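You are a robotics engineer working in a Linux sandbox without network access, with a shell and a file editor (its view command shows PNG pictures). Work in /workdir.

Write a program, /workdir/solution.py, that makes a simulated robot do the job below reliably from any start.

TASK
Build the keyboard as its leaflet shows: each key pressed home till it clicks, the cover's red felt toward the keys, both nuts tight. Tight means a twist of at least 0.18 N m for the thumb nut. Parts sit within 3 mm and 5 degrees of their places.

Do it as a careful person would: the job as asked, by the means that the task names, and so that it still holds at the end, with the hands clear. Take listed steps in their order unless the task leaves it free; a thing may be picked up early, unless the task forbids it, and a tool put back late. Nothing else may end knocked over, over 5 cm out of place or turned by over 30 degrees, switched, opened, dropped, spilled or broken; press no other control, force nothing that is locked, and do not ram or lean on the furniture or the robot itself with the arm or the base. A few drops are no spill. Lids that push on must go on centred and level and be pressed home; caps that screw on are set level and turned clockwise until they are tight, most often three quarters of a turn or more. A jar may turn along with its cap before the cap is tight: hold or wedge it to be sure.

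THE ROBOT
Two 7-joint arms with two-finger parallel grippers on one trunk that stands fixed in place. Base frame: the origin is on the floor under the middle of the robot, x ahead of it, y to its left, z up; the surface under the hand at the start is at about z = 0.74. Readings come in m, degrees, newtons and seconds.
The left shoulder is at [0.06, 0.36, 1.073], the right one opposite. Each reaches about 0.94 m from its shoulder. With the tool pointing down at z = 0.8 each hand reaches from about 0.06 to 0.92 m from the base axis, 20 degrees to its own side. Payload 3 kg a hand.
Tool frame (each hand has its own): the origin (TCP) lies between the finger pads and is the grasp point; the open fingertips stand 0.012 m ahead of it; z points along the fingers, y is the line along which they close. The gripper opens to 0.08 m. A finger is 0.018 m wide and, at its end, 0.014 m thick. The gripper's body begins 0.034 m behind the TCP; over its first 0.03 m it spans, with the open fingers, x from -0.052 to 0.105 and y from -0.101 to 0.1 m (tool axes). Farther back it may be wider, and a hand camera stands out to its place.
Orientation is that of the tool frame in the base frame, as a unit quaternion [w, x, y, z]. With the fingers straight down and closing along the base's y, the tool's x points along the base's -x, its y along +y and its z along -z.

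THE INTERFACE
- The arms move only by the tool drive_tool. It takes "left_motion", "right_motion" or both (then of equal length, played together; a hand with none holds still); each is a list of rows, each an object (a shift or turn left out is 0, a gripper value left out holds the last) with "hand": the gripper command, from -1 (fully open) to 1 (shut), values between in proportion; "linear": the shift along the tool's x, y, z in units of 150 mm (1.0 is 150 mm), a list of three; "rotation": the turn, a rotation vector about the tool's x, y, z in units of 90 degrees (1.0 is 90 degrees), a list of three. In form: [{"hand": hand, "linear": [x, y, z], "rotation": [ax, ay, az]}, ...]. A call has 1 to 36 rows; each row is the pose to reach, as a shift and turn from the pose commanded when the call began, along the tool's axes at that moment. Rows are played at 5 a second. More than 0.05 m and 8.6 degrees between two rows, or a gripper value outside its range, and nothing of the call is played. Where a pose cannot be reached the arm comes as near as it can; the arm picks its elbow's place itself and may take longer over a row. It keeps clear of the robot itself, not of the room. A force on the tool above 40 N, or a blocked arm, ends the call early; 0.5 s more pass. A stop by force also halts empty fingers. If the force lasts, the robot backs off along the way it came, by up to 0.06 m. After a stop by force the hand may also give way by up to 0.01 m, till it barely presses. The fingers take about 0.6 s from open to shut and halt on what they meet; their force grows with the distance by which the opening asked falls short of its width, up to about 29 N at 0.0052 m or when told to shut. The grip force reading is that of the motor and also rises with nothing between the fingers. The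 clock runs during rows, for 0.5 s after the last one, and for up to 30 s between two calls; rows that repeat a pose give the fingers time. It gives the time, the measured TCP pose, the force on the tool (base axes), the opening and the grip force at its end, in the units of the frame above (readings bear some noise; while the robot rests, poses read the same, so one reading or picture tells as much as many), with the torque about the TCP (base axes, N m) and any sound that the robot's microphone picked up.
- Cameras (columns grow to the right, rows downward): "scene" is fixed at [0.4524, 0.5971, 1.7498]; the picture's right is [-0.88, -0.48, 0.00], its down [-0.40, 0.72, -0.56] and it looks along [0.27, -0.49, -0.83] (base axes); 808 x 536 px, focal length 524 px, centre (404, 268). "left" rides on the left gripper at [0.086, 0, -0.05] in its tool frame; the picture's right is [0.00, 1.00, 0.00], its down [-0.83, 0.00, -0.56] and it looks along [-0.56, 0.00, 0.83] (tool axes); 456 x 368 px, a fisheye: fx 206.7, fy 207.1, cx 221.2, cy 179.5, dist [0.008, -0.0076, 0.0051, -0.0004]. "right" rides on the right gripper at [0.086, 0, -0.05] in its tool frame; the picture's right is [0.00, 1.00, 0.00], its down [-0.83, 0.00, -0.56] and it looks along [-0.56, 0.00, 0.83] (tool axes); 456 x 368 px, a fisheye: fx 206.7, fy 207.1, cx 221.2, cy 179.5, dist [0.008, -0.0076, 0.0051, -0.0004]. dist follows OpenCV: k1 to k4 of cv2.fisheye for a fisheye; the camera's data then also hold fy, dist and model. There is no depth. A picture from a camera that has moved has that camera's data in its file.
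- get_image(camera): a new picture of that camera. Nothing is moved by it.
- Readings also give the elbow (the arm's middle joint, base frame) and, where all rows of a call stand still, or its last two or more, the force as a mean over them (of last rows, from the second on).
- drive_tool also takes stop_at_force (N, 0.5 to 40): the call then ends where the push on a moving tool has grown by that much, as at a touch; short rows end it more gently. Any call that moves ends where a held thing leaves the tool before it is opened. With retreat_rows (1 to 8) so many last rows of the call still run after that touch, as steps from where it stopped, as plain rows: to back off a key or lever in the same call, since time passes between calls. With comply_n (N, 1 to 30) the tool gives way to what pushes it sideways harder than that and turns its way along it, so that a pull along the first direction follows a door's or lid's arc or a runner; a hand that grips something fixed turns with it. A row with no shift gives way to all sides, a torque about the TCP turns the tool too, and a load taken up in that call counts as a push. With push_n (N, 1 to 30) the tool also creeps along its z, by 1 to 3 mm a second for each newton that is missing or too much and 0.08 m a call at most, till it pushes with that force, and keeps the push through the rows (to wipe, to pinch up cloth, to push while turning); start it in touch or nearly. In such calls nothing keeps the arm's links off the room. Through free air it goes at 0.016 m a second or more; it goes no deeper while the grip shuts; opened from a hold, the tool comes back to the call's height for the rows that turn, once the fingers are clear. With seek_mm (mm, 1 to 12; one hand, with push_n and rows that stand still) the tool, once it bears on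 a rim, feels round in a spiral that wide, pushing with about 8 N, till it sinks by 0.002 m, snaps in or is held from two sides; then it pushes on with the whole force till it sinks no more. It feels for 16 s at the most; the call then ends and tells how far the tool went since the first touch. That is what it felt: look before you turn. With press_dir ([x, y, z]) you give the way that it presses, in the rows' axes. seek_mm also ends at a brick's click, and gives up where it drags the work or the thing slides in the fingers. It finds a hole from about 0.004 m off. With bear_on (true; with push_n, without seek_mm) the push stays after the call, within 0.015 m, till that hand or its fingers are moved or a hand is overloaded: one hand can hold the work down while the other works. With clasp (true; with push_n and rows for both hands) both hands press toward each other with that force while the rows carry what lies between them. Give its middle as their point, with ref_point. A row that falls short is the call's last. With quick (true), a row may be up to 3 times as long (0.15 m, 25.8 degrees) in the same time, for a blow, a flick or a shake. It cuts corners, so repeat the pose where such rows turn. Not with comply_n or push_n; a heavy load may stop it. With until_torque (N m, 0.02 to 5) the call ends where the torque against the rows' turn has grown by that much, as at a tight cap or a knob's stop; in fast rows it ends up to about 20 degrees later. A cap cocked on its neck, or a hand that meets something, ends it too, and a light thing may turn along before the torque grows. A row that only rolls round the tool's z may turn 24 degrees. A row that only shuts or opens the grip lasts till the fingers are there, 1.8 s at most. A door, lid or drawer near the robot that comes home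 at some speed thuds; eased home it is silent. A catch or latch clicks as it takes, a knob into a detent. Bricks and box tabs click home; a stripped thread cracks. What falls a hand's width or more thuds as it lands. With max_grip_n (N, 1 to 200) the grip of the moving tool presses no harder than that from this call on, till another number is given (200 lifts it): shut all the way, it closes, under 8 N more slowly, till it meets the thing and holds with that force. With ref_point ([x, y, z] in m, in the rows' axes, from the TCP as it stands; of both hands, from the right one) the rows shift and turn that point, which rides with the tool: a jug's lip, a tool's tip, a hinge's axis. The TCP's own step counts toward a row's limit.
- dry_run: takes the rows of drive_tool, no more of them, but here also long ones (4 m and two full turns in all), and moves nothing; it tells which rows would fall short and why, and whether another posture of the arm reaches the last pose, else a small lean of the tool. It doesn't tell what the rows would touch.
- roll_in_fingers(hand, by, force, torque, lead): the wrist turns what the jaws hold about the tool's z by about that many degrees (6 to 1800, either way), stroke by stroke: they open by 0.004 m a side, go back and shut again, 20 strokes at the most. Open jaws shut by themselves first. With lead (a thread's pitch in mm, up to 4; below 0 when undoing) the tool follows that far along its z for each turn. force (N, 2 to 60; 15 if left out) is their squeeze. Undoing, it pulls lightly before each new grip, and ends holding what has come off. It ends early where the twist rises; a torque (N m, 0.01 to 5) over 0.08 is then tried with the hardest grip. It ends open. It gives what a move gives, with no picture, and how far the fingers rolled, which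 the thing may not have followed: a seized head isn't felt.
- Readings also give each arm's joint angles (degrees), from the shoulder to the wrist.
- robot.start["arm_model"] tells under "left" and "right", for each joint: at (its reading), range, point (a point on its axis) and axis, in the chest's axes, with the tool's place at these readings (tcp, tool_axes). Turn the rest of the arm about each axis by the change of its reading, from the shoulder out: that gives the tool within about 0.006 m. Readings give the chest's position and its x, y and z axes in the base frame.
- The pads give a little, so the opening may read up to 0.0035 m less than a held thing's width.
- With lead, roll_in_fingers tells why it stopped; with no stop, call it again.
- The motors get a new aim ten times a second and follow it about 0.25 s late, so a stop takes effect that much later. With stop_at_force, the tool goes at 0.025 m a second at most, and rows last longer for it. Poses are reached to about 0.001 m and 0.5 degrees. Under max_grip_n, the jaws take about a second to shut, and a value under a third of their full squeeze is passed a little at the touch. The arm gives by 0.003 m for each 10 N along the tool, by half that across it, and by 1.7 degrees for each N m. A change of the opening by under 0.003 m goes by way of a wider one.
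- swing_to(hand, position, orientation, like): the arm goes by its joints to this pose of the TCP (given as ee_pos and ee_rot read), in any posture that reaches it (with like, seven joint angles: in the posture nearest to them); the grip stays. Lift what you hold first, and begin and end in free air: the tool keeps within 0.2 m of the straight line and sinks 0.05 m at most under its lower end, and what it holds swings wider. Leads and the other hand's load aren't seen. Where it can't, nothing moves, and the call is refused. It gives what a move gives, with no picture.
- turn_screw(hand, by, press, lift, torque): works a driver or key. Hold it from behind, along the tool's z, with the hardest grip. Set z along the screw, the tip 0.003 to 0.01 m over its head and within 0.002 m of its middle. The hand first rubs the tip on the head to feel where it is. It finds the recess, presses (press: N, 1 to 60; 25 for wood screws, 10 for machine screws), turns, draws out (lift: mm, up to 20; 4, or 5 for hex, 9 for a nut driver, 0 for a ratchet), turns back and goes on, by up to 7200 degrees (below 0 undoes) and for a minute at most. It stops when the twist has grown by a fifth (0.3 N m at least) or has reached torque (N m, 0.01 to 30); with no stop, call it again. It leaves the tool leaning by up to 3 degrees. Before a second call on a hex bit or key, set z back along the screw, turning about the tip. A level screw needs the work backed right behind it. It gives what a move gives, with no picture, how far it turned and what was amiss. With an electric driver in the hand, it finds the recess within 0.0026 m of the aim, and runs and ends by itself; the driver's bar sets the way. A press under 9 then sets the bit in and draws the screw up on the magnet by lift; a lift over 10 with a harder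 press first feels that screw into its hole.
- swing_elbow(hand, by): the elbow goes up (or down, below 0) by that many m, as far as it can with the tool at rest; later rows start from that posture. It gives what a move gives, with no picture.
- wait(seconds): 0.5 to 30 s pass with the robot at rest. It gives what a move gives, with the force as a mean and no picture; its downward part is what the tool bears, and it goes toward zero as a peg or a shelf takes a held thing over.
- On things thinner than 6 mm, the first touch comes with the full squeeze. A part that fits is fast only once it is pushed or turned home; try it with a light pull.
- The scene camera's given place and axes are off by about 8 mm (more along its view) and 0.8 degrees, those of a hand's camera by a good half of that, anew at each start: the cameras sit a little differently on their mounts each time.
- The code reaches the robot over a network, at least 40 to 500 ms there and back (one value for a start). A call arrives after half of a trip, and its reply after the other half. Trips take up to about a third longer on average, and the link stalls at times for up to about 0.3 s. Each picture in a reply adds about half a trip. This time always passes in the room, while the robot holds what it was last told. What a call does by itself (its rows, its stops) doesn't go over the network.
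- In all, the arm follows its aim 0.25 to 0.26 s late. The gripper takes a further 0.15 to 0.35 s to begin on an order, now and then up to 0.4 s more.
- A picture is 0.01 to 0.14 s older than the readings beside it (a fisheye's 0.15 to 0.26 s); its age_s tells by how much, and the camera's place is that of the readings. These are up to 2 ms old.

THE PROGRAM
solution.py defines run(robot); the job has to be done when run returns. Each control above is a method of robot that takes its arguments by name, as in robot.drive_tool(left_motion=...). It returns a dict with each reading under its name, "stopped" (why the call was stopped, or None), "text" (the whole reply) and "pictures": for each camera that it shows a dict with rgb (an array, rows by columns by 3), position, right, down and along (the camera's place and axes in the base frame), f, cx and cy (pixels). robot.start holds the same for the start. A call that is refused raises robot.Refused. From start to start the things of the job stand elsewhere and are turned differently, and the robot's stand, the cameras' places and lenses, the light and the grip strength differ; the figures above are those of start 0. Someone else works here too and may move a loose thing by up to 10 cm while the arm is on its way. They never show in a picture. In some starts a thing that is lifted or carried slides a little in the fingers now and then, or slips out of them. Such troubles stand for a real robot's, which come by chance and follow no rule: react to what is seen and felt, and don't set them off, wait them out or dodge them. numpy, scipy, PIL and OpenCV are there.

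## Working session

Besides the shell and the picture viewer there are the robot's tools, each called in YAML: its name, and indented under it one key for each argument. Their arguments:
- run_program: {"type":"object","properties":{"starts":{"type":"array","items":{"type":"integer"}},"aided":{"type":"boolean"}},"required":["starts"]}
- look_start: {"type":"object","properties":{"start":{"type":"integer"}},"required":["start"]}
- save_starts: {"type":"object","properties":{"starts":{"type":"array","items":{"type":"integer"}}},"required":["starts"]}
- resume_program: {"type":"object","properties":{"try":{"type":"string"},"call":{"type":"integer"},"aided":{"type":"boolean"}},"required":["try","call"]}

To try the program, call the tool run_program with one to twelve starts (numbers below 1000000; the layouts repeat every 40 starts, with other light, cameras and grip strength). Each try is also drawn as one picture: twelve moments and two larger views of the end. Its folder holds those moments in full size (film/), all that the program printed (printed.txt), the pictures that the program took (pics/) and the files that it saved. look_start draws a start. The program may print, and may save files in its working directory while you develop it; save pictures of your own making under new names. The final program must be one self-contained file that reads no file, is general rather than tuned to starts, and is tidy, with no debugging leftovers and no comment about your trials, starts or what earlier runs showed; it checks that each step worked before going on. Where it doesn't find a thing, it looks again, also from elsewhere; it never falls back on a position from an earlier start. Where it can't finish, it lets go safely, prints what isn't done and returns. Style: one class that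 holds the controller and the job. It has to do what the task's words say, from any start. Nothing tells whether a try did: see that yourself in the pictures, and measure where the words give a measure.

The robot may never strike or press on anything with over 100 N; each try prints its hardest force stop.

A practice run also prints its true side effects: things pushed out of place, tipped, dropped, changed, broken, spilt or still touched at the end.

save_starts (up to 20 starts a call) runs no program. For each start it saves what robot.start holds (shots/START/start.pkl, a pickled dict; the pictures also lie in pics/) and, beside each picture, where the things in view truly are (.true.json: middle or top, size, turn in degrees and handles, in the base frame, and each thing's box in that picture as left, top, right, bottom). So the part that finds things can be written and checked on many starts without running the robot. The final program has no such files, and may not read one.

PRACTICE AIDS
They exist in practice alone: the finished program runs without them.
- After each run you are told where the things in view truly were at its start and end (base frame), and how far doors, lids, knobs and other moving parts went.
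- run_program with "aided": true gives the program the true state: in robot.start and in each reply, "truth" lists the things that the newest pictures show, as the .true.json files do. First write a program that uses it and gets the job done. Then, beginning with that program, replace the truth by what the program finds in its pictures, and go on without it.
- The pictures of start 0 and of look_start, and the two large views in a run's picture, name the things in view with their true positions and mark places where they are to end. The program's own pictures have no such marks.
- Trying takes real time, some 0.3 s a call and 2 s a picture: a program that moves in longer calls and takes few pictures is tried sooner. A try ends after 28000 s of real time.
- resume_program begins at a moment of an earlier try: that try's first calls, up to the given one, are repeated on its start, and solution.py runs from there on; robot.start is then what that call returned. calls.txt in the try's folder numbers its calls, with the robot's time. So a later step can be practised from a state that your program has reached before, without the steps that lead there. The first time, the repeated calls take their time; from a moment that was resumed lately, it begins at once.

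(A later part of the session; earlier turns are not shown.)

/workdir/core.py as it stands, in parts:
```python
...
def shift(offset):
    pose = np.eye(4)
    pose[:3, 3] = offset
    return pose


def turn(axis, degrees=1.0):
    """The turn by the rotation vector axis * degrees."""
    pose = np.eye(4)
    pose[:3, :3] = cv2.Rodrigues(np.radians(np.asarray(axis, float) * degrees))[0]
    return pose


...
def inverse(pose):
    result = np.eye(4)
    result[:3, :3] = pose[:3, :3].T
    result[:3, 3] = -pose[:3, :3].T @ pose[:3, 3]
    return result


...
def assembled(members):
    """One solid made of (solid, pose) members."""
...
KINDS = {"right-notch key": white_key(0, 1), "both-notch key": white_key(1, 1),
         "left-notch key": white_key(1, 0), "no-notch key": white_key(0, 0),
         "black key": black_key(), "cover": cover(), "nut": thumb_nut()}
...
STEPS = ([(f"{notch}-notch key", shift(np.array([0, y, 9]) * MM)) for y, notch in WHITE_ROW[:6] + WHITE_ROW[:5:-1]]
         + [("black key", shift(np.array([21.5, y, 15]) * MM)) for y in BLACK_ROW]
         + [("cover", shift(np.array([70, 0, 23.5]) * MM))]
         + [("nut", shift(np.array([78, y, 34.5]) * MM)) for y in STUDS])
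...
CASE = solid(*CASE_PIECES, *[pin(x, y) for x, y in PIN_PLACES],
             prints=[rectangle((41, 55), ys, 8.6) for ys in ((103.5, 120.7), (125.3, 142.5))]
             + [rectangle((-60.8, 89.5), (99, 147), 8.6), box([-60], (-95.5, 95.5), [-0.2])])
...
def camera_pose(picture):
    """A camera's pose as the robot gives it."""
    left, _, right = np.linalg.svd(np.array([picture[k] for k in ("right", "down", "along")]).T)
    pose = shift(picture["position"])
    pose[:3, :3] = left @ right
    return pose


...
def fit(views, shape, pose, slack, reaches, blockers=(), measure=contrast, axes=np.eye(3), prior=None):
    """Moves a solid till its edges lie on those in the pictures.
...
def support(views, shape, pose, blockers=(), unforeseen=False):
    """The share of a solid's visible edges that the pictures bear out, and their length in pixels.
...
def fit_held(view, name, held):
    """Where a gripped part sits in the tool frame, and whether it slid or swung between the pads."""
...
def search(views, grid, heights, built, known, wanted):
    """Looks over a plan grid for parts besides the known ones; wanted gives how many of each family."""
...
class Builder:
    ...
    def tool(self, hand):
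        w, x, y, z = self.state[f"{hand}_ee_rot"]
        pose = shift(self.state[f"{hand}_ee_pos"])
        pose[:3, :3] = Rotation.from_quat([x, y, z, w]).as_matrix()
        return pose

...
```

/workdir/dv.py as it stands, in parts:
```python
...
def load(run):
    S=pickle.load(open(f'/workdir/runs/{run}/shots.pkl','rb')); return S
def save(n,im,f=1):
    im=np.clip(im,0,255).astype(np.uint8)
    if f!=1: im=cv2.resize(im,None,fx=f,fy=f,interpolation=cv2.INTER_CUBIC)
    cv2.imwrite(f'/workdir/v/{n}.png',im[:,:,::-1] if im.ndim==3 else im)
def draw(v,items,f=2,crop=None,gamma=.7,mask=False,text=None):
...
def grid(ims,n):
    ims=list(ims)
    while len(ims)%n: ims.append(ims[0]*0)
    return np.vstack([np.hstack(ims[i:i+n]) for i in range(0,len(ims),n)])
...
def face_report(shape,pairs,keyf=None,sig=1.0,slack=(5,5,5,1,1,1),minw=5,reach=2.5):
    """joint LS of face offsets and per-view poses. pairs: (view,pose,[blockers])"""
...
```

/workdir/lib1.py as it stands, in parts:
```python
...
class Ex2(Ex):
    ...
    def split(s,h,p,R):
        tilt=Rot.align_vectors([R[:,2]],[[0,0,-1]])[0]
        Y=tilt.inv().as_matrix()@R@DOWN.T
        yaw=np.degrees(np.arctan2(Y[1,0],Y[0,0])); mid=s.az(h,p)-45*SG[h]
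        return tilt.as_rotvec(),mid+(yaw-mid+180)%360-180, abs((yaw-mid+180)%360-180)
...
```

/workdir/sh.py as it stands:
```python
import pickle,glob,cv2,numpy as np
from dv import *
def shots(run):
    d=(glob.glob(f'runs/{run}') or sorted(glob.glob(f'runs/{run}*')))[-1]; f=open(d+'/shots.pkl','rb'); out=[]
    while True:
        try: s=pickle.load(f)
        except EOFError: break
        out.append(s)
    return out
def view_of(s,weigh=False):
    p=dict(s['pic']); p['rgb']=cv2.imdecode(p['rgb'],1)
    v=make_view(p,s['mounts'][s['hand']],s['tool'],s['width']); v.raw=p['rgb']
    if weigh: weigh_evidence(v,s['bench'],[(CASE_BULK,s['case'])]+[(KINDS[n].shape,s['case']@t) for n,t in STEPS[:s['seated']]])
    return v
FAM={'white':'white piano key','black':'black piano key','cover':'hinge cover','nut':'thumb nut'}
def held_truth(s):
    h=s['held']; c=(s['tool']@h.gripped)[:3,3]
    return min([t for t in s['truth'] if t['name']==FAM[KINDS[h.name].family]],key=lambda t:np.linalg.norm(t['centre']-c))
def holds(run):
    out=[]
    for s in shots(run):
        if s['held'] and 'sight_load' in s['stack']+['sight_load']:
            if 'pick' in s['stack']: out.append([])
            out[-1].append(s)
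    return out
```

View /workdir/v/a.png

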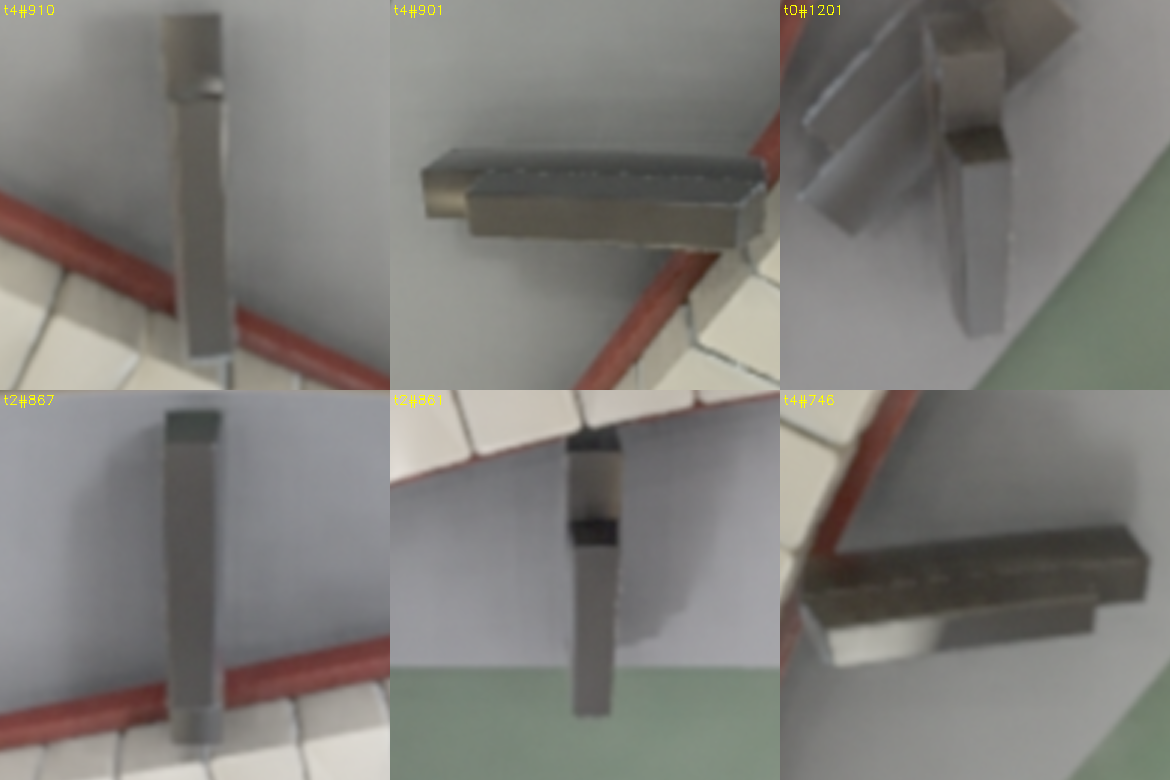

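```bash
cd /workdir; W=175 ./lg 017_start4 643 726 | cut -c9- | head -60
```

```text
#644 choose_move = <move right [545.8 -82.2 778.2] yaw 116 lean 0 op 27 tw 0 n 1 cost 1.0 -> [677.6 48.8 792.5] yaw 180 lean 0> 
#644 pick <black key [547.6 -85.8 766.8 0 0 -64.1] sc 0.77 b 0.53 in 0.91 ar 0.10 riv | d [-0.4 0.2 -0.2] yaw -0 tilt 0/0> <move right [545.8 -82.2 778.2] yaw 116 lean
#647 confirm = [0.9 4.7 -0.4 0 0 -0.5] 
#653 fit_held 0.78 [-0.9 -0.5 0 0.3 0 -0.5] | d [-1.5 1.5 -0.5] yaw -1 tilt 0/0
#653 lower_in [21.5 70.5 15 0 0 0]
#656 fit_held 0.65 [-0.7 0 0.1 0 -0.1 0] | d [-0.9 -0.7 -0.5] yaw -0 tilt 0/0
#656 sight_seat = None [-2 0.5 0.1 0.3 -0.1 0] 
#660  r 24 sf [676.2 49.9 809.8] yaw 180 lean 0 F [0.9, -0.1, 0.3] M 0.03 w 11.7 j5 -52 STOP row 7 (right hand): force
#661  r 19 sf [676.2 49.8 809.8] yaw 180 lean 0 F [0.6, 0.3, 1.0] M -0.01 w 11.7 j5 -52 STOP row 3 (right hand): force
#664 fit_held 0.64 [0.7 -0.3 1.3 -0.3 -0.2 -0.4] | d [0 -0.1 0.2] yaw 0 tilt 0/0
#664 sight_seat = None [-1.5 0.5 0.2 0.3 -0.1 0] 
#666  r 23 sf [676.2 49.5 809.8] yaw 180 lean 0 F [0.0, -0.3, 0.4] M -0.02 w 11.7 j5 -51 STOP row 7 (right hand): force
#667  r 19 sf [676.2 49.5 809.8] yaw 180 lean 0 F [1.0, -0.1, 0.4] M 0.01 w 11.7 j5 -51 STOP row 4 (right hand): force
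#670 fit_held 0.53 [-0.9 0.1 0.1 0.1 0 0] | d [-1.3 -0.1 -0.2] yaw -0 tilt 1/1
#670 sight_seat = None [-1.5 0.5 0.2 0.2 -0.1 0.1] 
#674  r 24 sf [677.7 50.1 809.6] yaw 180 lean 0 F [-0.5, -0.7, -0.3] M 0.03 w 11.7 j5 -51 STOP row 8 (right hand): force
#675  r 19 sf [677.1 49.3 809.7] yaw 180 lean 0 F [-0.9, 0.0, 0.9] M 0.0 w 11.7 j5 -51 STOP row 4 (right hand): force
#678 fit_held SLID 0.61 [-0.7 -0.4 1.5 -0.3 -3.2 -0.5] | d [-1.3 -0.2 0.6] yaw 0 tilt 4/1
#678 sight_seat = None [-1.8 0.5 0 0.2 -0.1 -0.1] 
#681 fit_held SLID 0.73 [3.4 -0.4 1.4 -0.3 0.3 -0.3] | d [2.4 -1.2 2.6] yaw -1 tilt 0/3
#681 sight_seat = None [-2.3 0.7 0.1 0.3 -0.1 -0.2] 
#686  r 20 sf [671.9 49.7 811.5] yaw 180 lean 3 F [-0.3, -0.1, 1.8] M -0.01 w 11.7 j5 -48 STOP row 3 (right hand): force
#689 fit_held SLID 0.60 [7.2 -0.3 1.5 0.2 -7.2 -0.3] | d [9.3 -1 0.6] yaw -1 tilt 7/3
#689 sight_seat = None [-2.1 0.6 0.1 0.3 -0.1 -0.1] 
#692 fit_held SLID 0.59 [6 -0.3 -0.4 -0.1 4.4 -0.5] | d [15.3 -1.4 -1.5] yaw -2 tilt 4/10
#692 sight_seat = None [-2.1 0.5 0.1 0.3 -0.1 -0.2] 
#696  r 24 sf [661.1 51.2 813.7] yaw -179 lean 6 F [-0.6, 0.2, 0.4] M -0.01 w 11.7 j5 -46 STOP row 3 (right hand): force
#699 fit_held SLID 0.59 [4.7 -0.1 2.4 0.3 -6.2 -0.1] | d [19.7 -1.3 -0.5] yaw -2 tilt 6/6
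#699 sight_seat = None [-1.8 0.4 0.3 0.3 -0.1 0] 
#702 fit_held SLID 0.58 [5.3 0.7 -2.9 -0.2 7 0.1] | d [25.3 -0.3 -5.7] yaw -1 tilt 7/12
#702 sight_seat = None [-1.5 0.3 0.1 0.3 -0.1 -0.1] 
#706  r 27 sf [651.1 49.3 813.4] yaw -179 lean 5 F [0.4, 0.7, 0.3] M -0.04 w 11.7 j5 -46 STOP row 6 (right hand): force
#707  r 23 sf [651.2 49.3 813.3] yaw -179 lean 5 F [-0.2, -0.5, 1.4] M -0.04 w 11.7 j5 -46 STOP row 4 (right hand): force
#708 SETBACK in lower_in: the black key does not go into its place
#708 recover the black key does not go into its place
#708 put_aside 
#708 set_down [539.1 -40.7 767 0 0 -150] [539.1 -40.7 767 0 0 -150]
#713 fit_held 0.34 [0.8 0.5 -0.1 0.3 0.1 -0.1] | d [-23.4 -13.2 -2.3] yaw -1 tilt 0/5
#715  r 12 sf [565 -27.1 791.3] yaw 32 lean 5 F [-0.7, -0.1, -1.3] M 0.0 w 11.7 j5 -32 STOP row 3 (right hand): force
#717 look_for_missing 
#717 inspect <black key [539.1 -40.7 767 0 0 -150] sc 0.00 b 0.00 in 0.80 ar 0.00 riv | d [-21.9 -12.7 -31] yaw -1 tilt 0/5>
```

```bash
cd /workdir; W=165 ./lg 017_start2 806 856 | cut -c9- | head -40; grep find_case runs/017_start{2,4,0}/log.txt | cut -c1-120
```

```text
#806 choose_move = <move right [791.7 -280.4 778.1] yaw -4 lean 8 op 28 tw 0 n 1 cost 3.5 -> [714.6 -75.1 792.6] yaw -0 lean 8> 
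#806 pick <black key [758.7 -278.4 766.9 0 0 -3.5] sc 0.65 b 0.46 in 0.87 ar 0.24 riv | d [-1.3 1.6 -0.1] yaw -1 tilt 0/0> <move right [791.7 -280.4 778.1] y
#809 confirm = [0.6 0.9 -0.2 0 0 0] 
#815 fit_held 0.70 [1.5 0.1 0.2 -0.1 0 -0.4] | d [-0.2 0.2 0.2] yaw 0 tilt 0/0
#815 lower_in [21.5 47 15 0 0 0]
#818 fit_held 0.50 [0 0.5 0 -0.3 0 -0.3] | d [-1.4 0.7 1.2] yaw 0 tilt 0/5
#818 sight_seat = None [-0.4 -0.8 0.3 0.1 -0.1 0.1] 
#822  r 23 sf [714.9 -75.6 810.9] yaw 0 lean 8 F [-0.4, 0.1, 1.2] M 0.0 w 10.7 j5 -37 STOP row 7 (right hand): force
#823  r 19 sf [714.8 -75.7 810.9] yaw 0 lean 8 F [0.2, -1.7, 0.6] M 0.05 w 10.7 j5 -37 STOP row 4 (right hand): force
#826 fit_held 0.58 [1 0.1 0.2 -0.4 0.1 -0.4] | d [-0.2 0 0.6] yaw -0 tilt 0/2
#826 sight_seat = None [-0.4 -0.8 0.3 0.1 -0.1 0.1] 
#828  r 23 sf [713.6 -75.3 810.9] yaw -0 lean 8 F [0.8, 0.8, 0.7] M 0.0 w 10.7 j5 -37 STOP row 8 (right hand): force
#829  r 19 sf [713.9 -75.5 810.9] yaw -0 lean 8 F [-0.5, 0.2, 0.5] M 0.01 w 10.7 j5 -37 STOP row 4 (right hand): force
#832 fit_held 0.54 [0.4 0.1 0.1 -0.3 0 -0.2] | d [-0.7 0 0.9] yaw 0 tilt 0/2
#832 sight_seat = None [-0.4 -0.8 0.3 0.1 -0.1 0.1] 
#834  r 23 sf [715.8 -75.5 811] yaw 0 lean 8 F [0.8, 0.1, 1.1] M 0.02 w 10.7 j5 -37 STOP row 7 (right hand): force
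#835  r 19 sf [715.7 -75.5 810.8] yaw 0 lean 8 F [-0.6, 1.0, 0.7] M 0.0 w 10.7 j5 -37 STOP row 4 (right hand): force
#838 fit_held 0.59 [0.8 0 0.2 -0.2 0.1 -0.3] | d [-0.4 0.3 0.3] yaw -0 tilt 0/1
#838 sight_seat = None [-0.4 -0.8 0.3 0.1 -0.1 0.1] 
#838 SETBACK in lower_in: the black key sits too deep in the fingers
#838 recover the black key sits too deep in the fingers
#838 put_aside 
#838 set_down [540.5 -60.9 767 0 0 0] [540.5 -60.9 767 0 0 0]
#843 fit_held 0.73 [1.3 0.1 0.2 -0.4 0 -0.5] | d [0.1 0.1 1] yaw -0 tilt 0/1
#845  r 12 sf [572.8 -61.6 795.8] yaw 0 lean 8 F [-0.8, -0.3, 0.6] M -0.04 w 10.7 j5 -43 STOP row 2 (right hand): force
#847 look_for_missing 
#847 inspect <black key [540.5 -60.9 767 0 0 0] sc 0.00 b 0.00 in 0.80 ar 0.00 riv | d [0.5 0.1 -30] yaw 0 tilt 0/1>
runs/017_start2/log.txt:    0.0 #0 find_case 
runs/017_start2/log.txt:   45.1 #30 find_case = None [ 660.4 -121.2  765.9   -0.     0.    -0.1] [array([ -1.7,   2.8, -
runs/017_start4/log.txt:    0.0 #0 find_case 
runs/017_start4/log.txt:   42.2 #30 find_case = None [659.2 -21.5 766.    0.    0.   -0.4] [array([ 3.3,  2.2,  1.5, -0.
runs/017_start0/log.txt:    0.0 #0 find_case 
runs/017_start0/log.txt:   45.6 #30 find_case = None [710.1 -70.8 766.   -0.    0.    0.2] [array([ 2.7, -1. , -3.4, -0.
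```

```bash
cd /workdir; W=150 ./lg 017_start2 835 847 a | cut -c9- | grep -v -E "picture|fit_held|sight_seat"; python - <<'E'
from sh import *
for s in shots('017_start2'):
    if 800<s['n']<870: print(s['n'],[(np.round(np.array(t['centre'])*1000),t['yaw']) for t in s['truth'] if 'case' in t['name'] or 'bed' in t['name']],end='; ')
E
```

```text
#835  r 19 sf [715.7 -75.5 810.8] yaw 0 lean 8 F [-0.6, 1.0, 0.7] M 0.0 w 10.7 j5 -37 STOP row 4 (right hand): force
#836  r 5 q [716.1 -74.8 819.7] yaw -0 lean 8 F [0.1, 0.7, -0.5] M 0.01 w 10.7 j5 -37 
#838 SETBACK in lower_in: the black key sits too deep in the fingers
#838 recover the black key sits too deep in the fingers
#838 put_aside 
#838 set_down [540.5 -60.9 767 0 0 0] [540.5 -60.9 767 0 0 0]
#839  r 5 q [716.5 -74.5 839.5] yaw -0 lean 8 F [-0.4, -0.7, -0.9] M -0.01 w 10.7 j5 -35 
#840  r 7 q [572.3 -61.4 839.2] yaw 0 lean 8 F [0.5, 0.4, 0.1] M -0.05 w 10.7 j5 -38 
#841  r 5 q [572.2 -60.7 809.1] yaw 0 lean 8 F [0.6, -0.3, 0.2] M -0.03 w 10.7 j5 -42 
#844  r 5 q [572.8 -61.2 795.6] yaw 0 lean 8 F [-3.4, -3.5, 12.9] M 0.05 w 10.7 j5 -43 
#845  r 12 sf [572.8 -61.6 795.8] yaw 0 lean 8 F [-0.8, -0.3, 0.6] M -0.04 w 10.7 j5 -43 STOP row 2 (right hand): force
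#846  r 1 [] [573.1 -60.7 796] yaw 0 lean 8 F [0.9, -0.5, 3.0] M 0.01 w 20.6 j5 -42 
#847  r 5 q [573.1 -60.7 850.5] yaw 0 lean 8 F [-0.3, -0.3, -0.5] M 0.01 w 20.7 j5 -36 
#847 look_for_missing 
#847 inspect <black key [540.5 -60.9 767 0 0 0] sc 0.00 b 0.00 in 0.80 ar 0.00 riv | d [0.5 0.1 -30] yaw 0 tilt 0/1>
801 []; 805 []; 809 []; 815 []; 818 []; 826 []; 832 []; 838 []; 843 []; 852 []; 857 []; 861 []; 867 []; 
```

```bash
cd /workdir; export OMP_NUM_THREADS=1; python - <<'E'
from sh import *
S=shots('017_start2')
print({t['name'] for s in S for t in s['truth']})
ims=[]
for s in S:
    if s['n'] in (838,843,852):
        v=view_of(s); ims.append(draw(v,[(CASE,s['case'])],f=1,gamma=.6,text=str(s['n'])))
save('a',grid(ims,3))
for r in (0,2,4,6,8,9,11,18,28):
  last=None;o=[]
  for s in shots(f'017_start{r}'):
    for t in s['truth']:
        if 'key' not in t['name'].split() and t['name'] not in('hinge cover','thumb nut'):
            k=(t['name'],*np.round(np.array(t['centre'][:2])*1000),t['yaw'])
            if 'board' in t['name'] or 'case' in t['name']:
              if last is None or abs(k[1]-last[1])+abs(k[2]-last[2])>2 or abs(k[3]-last[3])>1: o.append((s['n'],*map(int,k[1:]))); last=k
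  print(r,o[:12])
E
```

```text
{'hinge cover', 'black piano key', 'white piano key', 'thumb nut'}
0 []
2 []
4 [(526, 670, 0, -90)]
6 [(210, 948, 399, -90), (228, 670, 0, -90), (271, 948, 399, -90), (284, 674, 0, -90), (307, 670, 0, -90), (358, 674, 0, -90), (399, 948, 399, -90), (403, 674, 0, -90), (411, 948, 399, -90), (415, 674, 0, -90), (610, 948, 399, -90)]
8 []
9 []
11 []
18 []
28 [(35, 724, -50, -90), (43, 998, 349, -90), (51, 724, -50, -90), (169, 998, 349, -90), (327, 724, -50, -90), (364, 720, -50, -90), (394, 724, -50, -90), (431, 998, 349, -90), (481, 720, -50, -90), (543, 724, -50, -90), (566, 998, 349, -90), (571, 724, -50, -90)]
```

View /workdir/v/a.png

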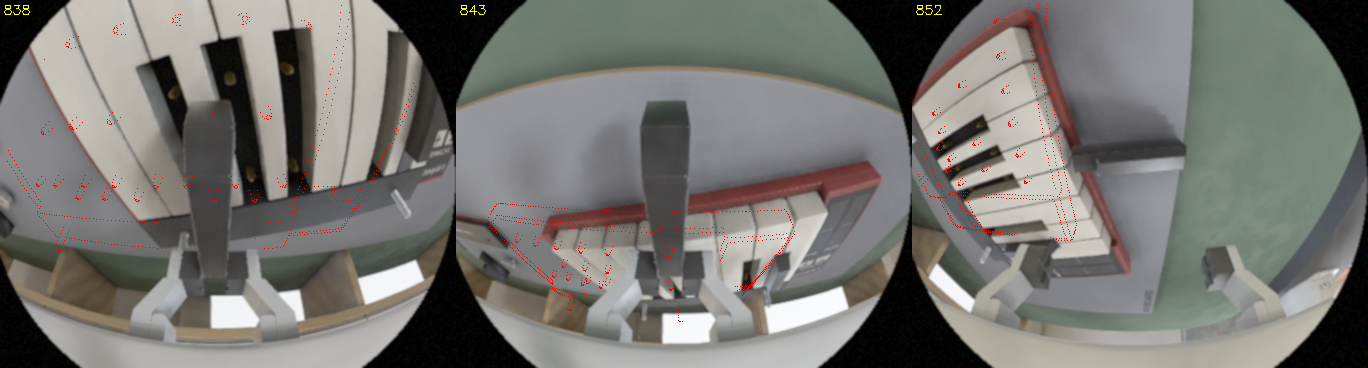

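```bash
cd /workdir; export OMP_NUM_THREADS=1; cat src/e_case.py | sed -n 1,70p; python - <<'E'
from sh import *
S=shots('017_start2')
o=[]
for s in S:
    if 690<s['n']<820:
        v=view_of(s); sh=assembled([(CASE,np.eye(4))]+[(KINDS[n].shape,t) for n,t in STEPS[:s['seated']]])
        b,l=support([v],sh,s['case']); o.append(f"{s['n']}:{b:.2f}/{l:.0f}")
print(*o)
E
```

```text
# ---------------------------------------------------------------- the case and the cameras' mounts

def plan_grid(middle, half_x, half_y, cell):
    """Points (rows along x, columns along y) on a level rectangle."""
    xs, ys = (np.arange(-round(h / cell), round(h / cell) + 1) * cell for h in (half_x, half_y))
    return np.dstack([*np.meshgrid(xs, ys, indexing="ij"), np.zeros((len(xs), len(ys)))]) + middle


def spot_case(view, middle, half_x, half_y):
    """Where the case's brass pins and red rim fit a picture best, and how well (up to 1)."""
    red, green, blue = np.log(view.rgb + 8).transpose(2, 0, 1)
    free = cv2.resize(view.free, red.shape[::-1])
    brass = cv2.morphologyEx(np.minimum(red, green + 0.15) - blue, cv2.MORPH_TOPHAT, np.ones((13, 13)))
    cues = np.dstack([np.clip(brass / 0.3 - 0.3, 0, 1),
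                      np.clip((red - green - 0.15) / 0.15, 0, 1) * (green < blue + 0.2)]) * free[..., None]
    cell = 2 * MM
    grid = plan_grid(middle + 4 * MM * Z, half_x + 0.17, half_y + 0.17, cell)
    seen = cv2.GaussianBlur(sample(cues.astype(np.float32), project(view, grid)), (0, 0), 1)
    best = Record(score=-1)
    for yaw in range(-20, 21, 2):
        x, y, _ = (plan_grid(np.zeros(3), 0.17, 0.17, cell) @ turn(Z, yaw)[:3, :3] / MM).transpose(2, 0, 1)
        bed = (abs(x) < 60) & (abs(y) < 95)
        panel = (abs(x - 15) < 75) & (abs(y - 123) < 24)
        rim = (x > -68) & (x < 94) & (y > -108) & (y < 151) & ~bed & ~panel & ((x < 0) | (abs(y) > 95))
        pins = np.any([np.hypot(x - a, y - b) < 3 for a, b in PIN_PLACES], axis=0)
        score = sum(cv2.matchTemplate(seen[..., i].copy(), (mark / mark.sum() - bed / bed.sum()).astype(np.float32),
                                      cv2.TM_CCORR) * weight for i, mark, weight in ((0, pins, 1.0), (1, rim, 0.4)))
        row, column = np.unravel_index(score.argmax(), score.shape)
        if score.max() > best.score:
            place = grid[row + len(x) // 2, column + len(x) // 2] - 4 * MM * Z
            best = Record(score=score.max(), pose=shift(place) @ turn(Z, yaw))
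    return best


def sight_case(view, guess):
    """The case's pose in a picture from a camera that may sit well off its given place."""
    start = spot_case(view, guess[:3, 3], 0.03, 0.03).pose
    toward = unit(view.pose[:3, 3] - start[:3, 3]) * MM
    poses = [fit([view], CASE, shift(toward * d) @ start, (15, 15, 15, 2, 2, 2), (6, 5, 4, 3, 3, 2, 1.5))
             for d in (-10, 0, 10)]
    return max(((support([view], CASE, pose)[0], pose) for pose in poses), key=lambda found: found[0])


def solve_mounts(sightings, case):
    """The case's pose and each camera's offset from its given pose.

    A sighting holds a hand, its camera's given pose, and the case's pose as that camera saw it.
    """
    def small(values):
        return shift(values[:3] * MM) @ turn(values[3:])

    def unpack(values):
        return case @ small(values[:6]), {"left": small(values[6:12]), "right": small(values[12:])}

    def misses(values):
        pose, mounts = unpack(values)
        rows = [[(pose[2, 3] - CASE_Z) / (0.7 * MM)], pose[:2, 2] / 0.001,
                values[6:] / np.tile([5, 5, 8, 0.5, 0.5, 0.5], 2)]
        for hand, given, seen in sightings:
            error = inverse(pose) @ given @ mounts[hand] @ seen
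            rows += [error[:3, 3] / (0.7 * MM), turn_of(error) / 0.3]
        return np.concatenate(rows)

    return unpack(least_squares(misses, np.zeros(18), loss="soft_l1", f_scale=2).x)
695:0.00/0 703:0.00/0 708:0.63/3395 724:0.43/2923 730:0.49/2353 734:0.45/2298 742:0.44/1402 745:0.69/2024 754:0.44/3665 758:0.45/3758 762:0.40/3198 766:0.45/3825 770:0.41/3842 774:0.40/3207 783:0.39/2622 786:0.42/5133 801:0.45/2875 805:0.30/2347 809:0.39/887 815:0.40/882 818:0.15/4126
```

```bash
cd /workdir; export OMP_NUM_THREADS=1; W=130 ./lg 017_start2 801 818 a | cut -c9- | grep -E "^#[0-9]+  " ; python - <<'E'
from sh import *
S=shots('017_start2')
ims=[]
for s in S:
    if s['n'] in (805,809,815):
        v=view_of(s); ims.append(draw(v,[(CASE,s['case'])],f=1,gamma=.6,text=str(s['n'])))
save('a',grid(ims,3))
E
```

```text
#803  r 7 q [736.4 -189.8 827.8] yaw 105 lean 24 F [-0.3, 0.3, 0.1] M 0.02 w 80.0 j5 -58 
#807  r 13 q [791.8 -280.4 832.8] yaw -3 lean 8 F [0.2, -0.3, -0.4] M 0.01 w 80.0 j5 -34 
#810  r 1 [] [791.8 -280.4 832.8] yaw -3 lean 8 F [-0.6, -0.3, 0.2] M -0.04 w 28.3 j5 -34 
#811  r 16 sf [792 -281 778.3] yaw -3 lean 8 F [-0.9, 1.1, 0.3] M -0.01 w 28.3 j5 -36 
#812  r 1 ['max_grip_n'] [792 -281 778.2] yaw -3 lean 8 F [-0.1, -0.9, 0.0] M 0.0 w 10.8 j5 -36 
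#813  r 5 q [791.7 -280.8 833.5] yaw -3 lean 8 F [0.8, 0.4, 0.3] M 0.01 w 10.8 j5 -33 
#816  r 8 q [712.9 -75.5 818.5] yaw 0 lean 8 F [-0.5, -0.2, -0.2] M 0.0 w 10.8 j5 -37 
```

View /workdir/v/a.png

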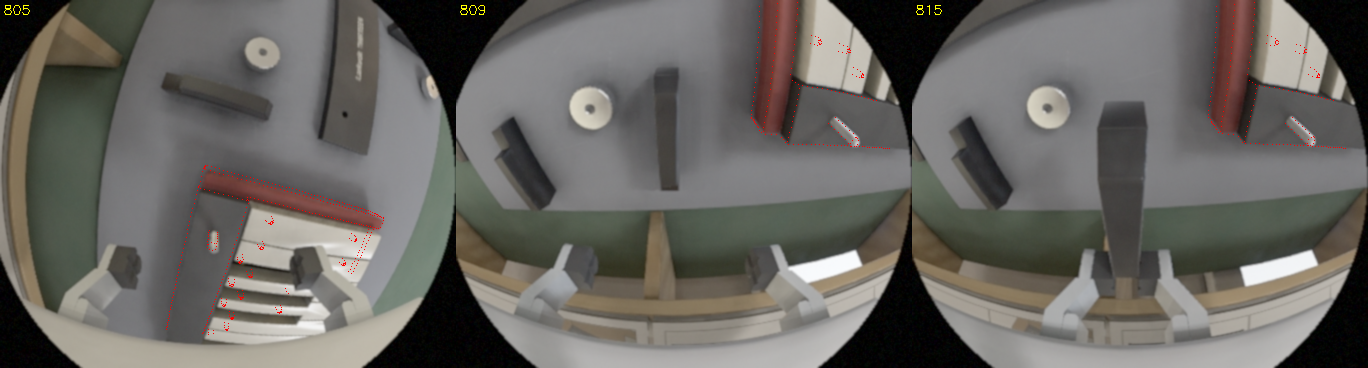

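```bash
cd /workdir; export OMP_NUM_THREADS=1; cat > b1.py <<'E'
# list black insertion attempts
import re,sys,glob
for r in sys.argv[1:]:
    L=open(f'runs/{r}/log.txt').read().split('\n'); cur=None
    for l in L:
        m=re.search(r'#(\d+) +lower_in \[ *21.5 +(\S+)',l)
        if m: cur=[f"{r[9:]}#{m[1]} y{m[2]}"]; continue
        if 'choose_move = <' in l: mv=re.search(r'-> \[ *(\S+) +\S+ +(\S+)\] yaw (\S+) lean (\d+)',l).groups()
        if cur is None: continue
        n=re.search(r'#(\d+)',l)
        if 'fit_held' in l: cur.append(f"p{n[1]}"+('S' if 'SLID' in l else ''))
        if 'STOP' in l: cur.append('z'+re.search(r'\] \[ *\S+ +\S+ +(\S+)\]',l)[1])
        if 'lower_in =' in l or 'SETBACK' in l: print(*cur[:1],mv,*cur[1:12],'OK '+l.split('=')[1].strip()[:6] if '=' in l else 'FAIL'); cur=None
E
python b1.py 017_start{0,2,4,6,9,11,28}
```

```text
Traceback (most recent call last):
  File "/workdir/b1.py", line 8, in <module>
    if 'choose_move = <' in l: mv=re.search(r'-> \[ *(\S+) +\S+ +(\S+)\] yaw (\S+) lean (\d+)',l).groups()
                                  ^^^^^^^^^^^^^^^^^^^^^^^^^^^^^^^^^^^^^^^^^^^^^^^^^^^^^^^^^^^^^^^^^^^^^^
AttributeError: 'NoneType' object has no attribute 'groups'
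```

```bash
cd /workdir; sed -i 's/\\\[ \*(\\S+) +\\S+ +(\\S+)\\\] yaw/\\[ *(\\S+) +\\S+ +(\\S+) *\\] yaw/; s/\\\] \\\[ \*\\S+ +\\S+ +(\\S+)\\\]/\\] \\[ *\\S+ +\\S+ +(\\S+) *\\]/' b1.py; python b1.py 017_start{0,2,4,6,9,11,28} | tr -d "'(),"
```

```text
0#1012 y70.5 727.1 792.6 0 0 p1015S OK 0.0029
0#1045 y47. 764.3 792.5 0 8 p1048 z810.3 z810.1 p1056 z809.9 z809.9 p1063 z809.7 z809.7 p1070 FAIL
0#1109 y47. 764.2 792.4 -180 8 p1112S p1115S z810.6 z810.6 p1122S p1125 FAIL
0#1215 y47. 763.3 792.5 -180 8 p1218S p1221 FAIL
0#1259 y47. 763.8 792.7 0 8 p1262S p1265S FAIL
0#1305 y47. 764.4 792.5 0 8 p1308S z809.2 z809.3 p1316 z809.1 z809.1 p1322 z809.1 z809.1 p1329 z809.2 FAIL
2#783 y70.5 674.1 792.6 -0 0 p786 OK 0.0052
2#815 y47. 714.6 792.6 -0 8 p818 z810.9 z810.9 p826 z810.9 z810.9 p832 z811. z810.8 p838 FAIL
2#906 y47. 715. 791.4 -0 0 p912S p915 FAIL
4#653 y70.5 677.6 792.5 180 0 p656 z809.8 z809.8 p664 z809.8 z809.8 p670 z809.6 z809.7 p678S p681S FAIL
4#921 y70.5 675.8 792.8 -0 0 p924 z806.3 z806.3 p935S p938 z806.6 z806.6 p945S p948 z804.8 z804.6 FAIL
4#1008 y70.5 676.1 792.7 -0 0 p1012 z810.6 OK 0.0043
4#1046 y47. 713.8 791.2 -0 0 p1050S p1053 FAIL
4#1082 y47. 714. 791.4 -0 0 p1087 OK 0.0065
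4#1122 y0. 676. 792.5 180 0 p1128 OK 0.0043
4#1213 y-23.5 712.9 791.1 180 0 p1216S z809. z809. p1224 z808.4 z807.3 z802.3 z802. p1234 z809.3 z809.2 OK 0.0046
6#756 y70.5 677.5 792.3 -0 0 p759 z810.1 z810.1 p767 OK 0.0048
6#832 y47. 713.9 791.4 -180 0 p838S OK 0.0047
6#867 y0. 673.5 792.4 -0 0 p870 z796.4 OK 0.0039
6#901 y-23.5 714. 791. -180 0 p907S z807.7 z807.6 p914 z807.5 z807.2 p921 p926 z807.5 z807.4 p934 OK 0.0072
6#974 y-47. 711.3 791. -0 0 p977 z809. z808.9 p984 OK 0.0067
9#868 y70.5 676.6 793.5 -180 8 p874 OK 0.0048
11#931 y70.5 676.2 792.3 0 0 p934 z810.4 z810.4 p942 z810.9 z810.9 p950 z799.8 z799.2 OK 0.0051
11#998 y47. 714.2 791.1 -180 0 p1001 z803. OK 0.0056
11#1348 y0. 676.9 792.4 0 0 p1351S p1354S z816.2 p1360 z815.6 p1365 z815.3 p1370 z815.3 p1375 z815.4 FAIL
11#1411 y0. 676.8 792.6 0 0 p1414 z799. z798.8 OK 0.0062
11#1447 y-23.5 713.9 792.3 -180 8 p1453 z804.5 z802. z802. p1462S p1465 OK 0.0060
11#1524 y-47. 713.6 791. -180 0 p1529S p1532S FAIL
11#1563 y-47. 713.5 791.1 0 0 p1566 z807.9 z807.6 p1575 OK 0.0065
28#867 y70.5 726.7 792.5 -0 0 p872S p875 z818.6 p879 z818.7 p883S p886 z816.1 p891 z815.3 z815.2 FAIL
28#945 y70.5 728.2 792.7 -0 0 p948 z811.1 z811.1 p956S z810.7 z810.6 p964 z810.7 z800.2 z799.2 OK 0.0054
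28#998 y47. 765.1 792.6 -0 8 p1003S p1006 z809.5 z809.5 p1015 z809.6 z809.5 p1022 OK 0.0054
28#1052 y0. 727.8 792.6 -0 0 p1057 OK 0.0043
28#1087 y-23.5 765.8 791.3 -0 0 p1092S p1095S FAIL
28#1126 y-23.5 765.7 791.3 -0 0 p1129 OK 0.0070
28#1195 y-47. 765.6 791.2 -0 0 p1200S p1203S FAIL
28#1233 y-47. 765.5 791.2 -0 0 p1236 FAIL
28#1265 y-47. 764.6 791.1 -1 0 p1270S p1273S z808.1 z808.1 p1281 z801.5 OK 0.0058
```

```bash
cd /workdir; export OMP_NUM_THREADS=1; cat > b2.py <<'E'
from sh import *
ims=[];cache={}
def built(s): return assembled([(CASE,np.eye(4))]+[(KINDS[n].shape,t) for n,t in STEPS[:s['seated']]])
for a in sys.argv[1:]:
    r,n=a.split('#'); r=r if '_' in r else '017_start'+r
    if r not in cache: cache[r]={s['n']:s for s in shots(r)}
    s=cache[r][int(n)]; v=view_of(s); h=s['held']; k=KINDS[h.name]
    P=v.tool@fit_held(v,h.name,h.gripped)[0]; B=built(s); bl=[(k.shape,P)]
    C=fit([v],B,s['case'],(3,3,.25,.2,.2,1),(6,4,3,2,1.5),bl,prior=s['bench'])
    ims.append(draw(v,[(k.shape,P),(B,C,bl)],f=3,gamma=.6,crop=(P[:3,3]-[0,0,.018],100),text=a))
save('a',grid(ims,2))
E
python b2.py 4#656 6#759 28#948 0#1048
```

```text
(no output)
```

View /workdir/v/a.png

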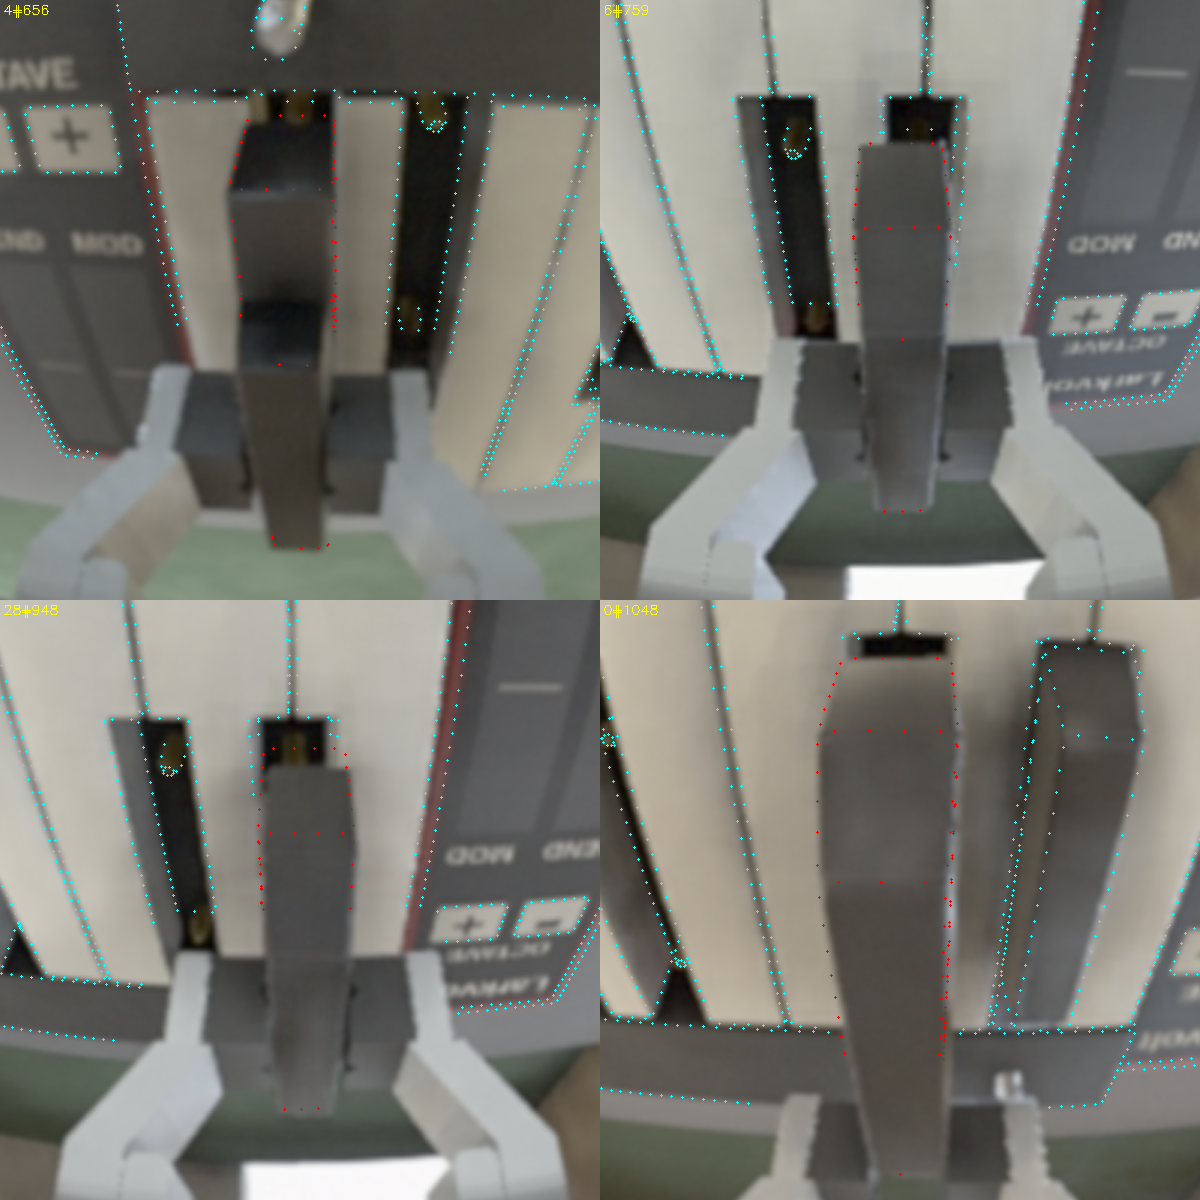

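```bash
cd /workdir; export OMP_NUM_THREADS=1; cat > b3.py <<'E'
from sh import *
# gather inspect views of blacks resting on the ground, with truth
out=[]
for r in (0,2,4,6,8,9,11,18,28):
    S=shots(f'017_start{r}'); grp={}
    for s in S:
        if s['held'] or not ({'inspect','confirm'}&set(s['stack'])): continue
        v=None
        for t in s['truth']:
            if t['name']!='black piano key' or t['centre'][2]>.77: continue
            c=np.array(t['centre']); eye=camera_pose(s['pic'])[:3,3]
            if np.linalg.norm(c-eye)<.17: grp.setdefault((*t['centre'],t['yaw'],t['tilt']),[]).append(s)
    for k,ss in grp.items():
        if len(ss)>=3: out.append((r,k,ss[:6]))
print(len(out),[(r,k[4],len(ss)) for r,k,ss in out])
pickle.dump(out,open('blacks.pkl','wb'))
E
python b3.py | tr -d ' '
cat > b4.py <<'E'
from sh import *
D=pickle.load(open('blacks.pkl','rb')); k=KINDS['black key']; pairs=[];ims=[]
for r,t,ss in D:
    if t[4] not in(0,90): continue
    V=[view_of(s) for s in ss]; base=shift(t[:3])@turn(Z,t[3]+90)
    c=[base] if t[4]==0 else [base@turn(Z,f)@turn(X,a) for f in(0,180) for a in(90,-90)]
    P=max([fit(V,k.shape,p,(2,2,.3,.3,.3,1.5),(3,2,1.5)) for p in c],key=lambda p:support(V,k.shape,p)[0])
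    print(r,t[4],np.round((inverse(P)@base)[:3,3]*1000,1),'%.2f'%support(V,k.shape,P)[0],end=' | ')
    for v in V: pairs.append((v,P))
    if t[4]==90: ims+=[draw(v,[],f=5,gamma=.6,crop=(P[:3,3],58)) for v in V[:2]]
print(); face_report(k.shape,pairs,slack=(.6,.6,.4,.3,.3,.4))
save('a',grid(ims[:4],2))
E
python b4.py
```

```text
73[(0,0,4),(0,0,6),(0,0,6),(0,0,6),(0,0,5),(0,90,5),(0,90,6),(0,90,5),(0,0,5),(0,90,5),(0,90,6),(0,180,5),(0,90,5),(0,90,6),(0,180,6),(0,180,6),(2,90,6),(2,0,5),(2,0,6),(2,0,6),(2,0,3),(4,90,3),(4,0,6),(4,90,3),(4,0,4),(4,0,3),(4,20,3),(4,0,3),(4,90,6),(4,90,3),(4,90,3),(4,0,3),(4,90,6),(6,0,3),(6,0,5),(6,0,6),(6,0,5),(6,0,5),(6,0,4),(6,0,6),(6,0,5),(6,0,5),(8,0,3),(8,0,3),(8,105,6),(8,0,6),(8,105,6),(9,0,3),(9,0,4),(9,0,3),(11,0,6),(11,0,6),(11,0,4),(11,0,5),(11,0,3),(11,0,3),(11,0,3),(11,0,4),(11,0,3),(11,0,3),(18,0,6),(18,0,3),(18,105,6),(28,0,6),(28,0,6),(28,0,6),(28,13,4),(28,0,3),(28,0,3),(28,0,3),(28,0,5),(28,0,3),(28,0,3)]
0 0 [ 1.6 -1.1  0.1] 0.54 | 0 0 [-1.2 -0.8  0.1] 0.42 | 0 0 [ 0.1 -1.5  0.1] 0.48 | 0 0 [1.1 0.6 0. ] 0.33 | 0 0 [ 0.7 -0.7  0.1] 0.47 | 0 90 [-0.8  0.1 -1. ] 0.47 | 0 90 [-1.  -0.1  0.2] 0.37 | 0 90 [-1.8  0.  -0. ] 0.34 | 0 0 [-1.1  0.3  0. ] 0.44 | 0 90 [-1.   0.1  0.3] 0.35 | 0 90 [-0.4  0.  -0.5] 0.27 | 0 90 [-1.4 -0.  -1.2] 0.45 | 0 90 [-1.1 -0.1  0.6] 0.32 | 2 90 [-0.3  0.   1. ] 0.26 | 2 0 [-1.1  0.8 -0. ] 0.50 | 2 0 [ 0.3  0.5 -0. ] 0.32 | 2 0 [ 0.4 -0.4 -0. ] 0.34 | 2 0 [ 1.2 -0.8 -0.1] 0.36 | 4 90 [0.4 0.2 0.8] 0.55 | 4 0 [-0.9  0.5  0.2] 0.50 | 4 90 [0.1 0.  0.2] 0.48 | 4 0 [0.4 0.5 0.2] 0.48 | 4 0 [-0.3  0.5  0. ] 0.55 | 4 0 [ 0.8 -0.3  0. ] 0.56 | 4 90 [-0.4  0.1  0.3] 0.43 | 4 90 [ 0.3 -0.1 -0.7] 0.53 | 4 90 [ 1.5 -0.1  0.3] 0.55 | 4 0 [ 0.   1.2 -0.1] 0.49 | 4 90 [-0.8 -0.1  0.9] 0.42 | 6 0 [0.6 0.  0.1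] 0.46 | 6 0 [-0.1 -0.3  0.2] 0.46 | 6 0 [0.3 0.5 0.3] 0.36 | 6 0 [ 0.6  1.3 -0.1] 0.45 | 6 0 [ 0.6 -0.8  0.1] 0.44 | 6 0 [-0.8  0.4  0. ] 0.56 | 6 0 [ 0.9 -0.1 -0.1] 0.53 | 6 0 [ 0.9 -0.8  0.1] 0.53 | 6 0 [-0.8  0.  -0. ] 0.57 | 8 0 [-1.  -0.7  0.1] 0.51 | 8 0 [0.6 0.5 0.1] 0.43 | 8 0 [ 0.7 -0.3  0.1] 0.39 | 9 0 [0.2 0.7 0. ] 0.53 | 9 0 [-0.1  1.2  0.2] 0.43 | 9 0 [ 0.5  0.1 -0. ] 0.49 | 11 0 [ 0.7 -0.6  0.1] 0.50 | 11 0 [ 0.1 -0.1 -0. ] 0.44 | 11 0 [-0.  0.  0.] 0.42 | 11 0 [ 0.1 -0.8  0.1] 0.50 | 11 0 [ 0.5 -0.5  0.1] 0.50 | 11 0 [ 0.9 -0.5  0.1] 0.49 | 11 0 [-0.2  1.3  0.3] 0.65 | 11 0 [1.1 0.9 0.3] 0.54 | 11 0 [0.6 0.8 0.2] 0.51 | 11 0 [ 1.3 -0.1  0.1] 0.60 | 18 0 [1.4 1.4 0.2] 0.60 | 18 0 [ 0.2 -1.3  0. ] 0.46 | 28 0 [ 0.1  0.4 -0.1] 0.57 | 28 0 [-0.7 -0.5  0.1] 0.54 | 28 0 [-0.3 -0.6 -0.1] 0.35 | 28 0 [0.9 0.7 0. ] 0.57 | 28 0 [-0.6 -0.5 -0. ] 0.52 | 28 0 [-0.7  0.9  0.1] 0.48 | 28 0 [0.6 0.9 0. ] 0.40 | 28 0 [ 0.  -0.4  0. ] 0.45 | 28 0 [-0.8 -1.3  0.2] 0.54 | 
[-0.89, 0.0, 0.46] 35.2: -0.08 (545) | [-1.0, 0.0, 0.0] 38.3: -0.12 (407) | [0.0, -1.0, 0.09] 6.1: -0.08 (1425) | [0.0, -1.0, 0.0] 5.9: -0.12 (1258) | [0.0, 0.0, -1.0] -2.6: +0.14 (200) | [0.0, 0.0, -1.0] 15.0: -0.07 (644) | [0.0, 0.0, 1.0] 14.7: -0.43 (823) | [0.0, 0.0, 1.0] 2.7: -0.10 (369) | [0.0, 1.0, 0.09] 6.1: -0.06 (1562) | [0.0, 1.0, 0.0] 5.9: -0.12 (1247) | [1.0, 0.0, 0.0] 22.7: -0.25 (266) | [1.0, 0.0, 0.0] 38.5: -0.01 (467) | 
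mean pose step [-0.  0. -0.  0. -0.  0.]
```

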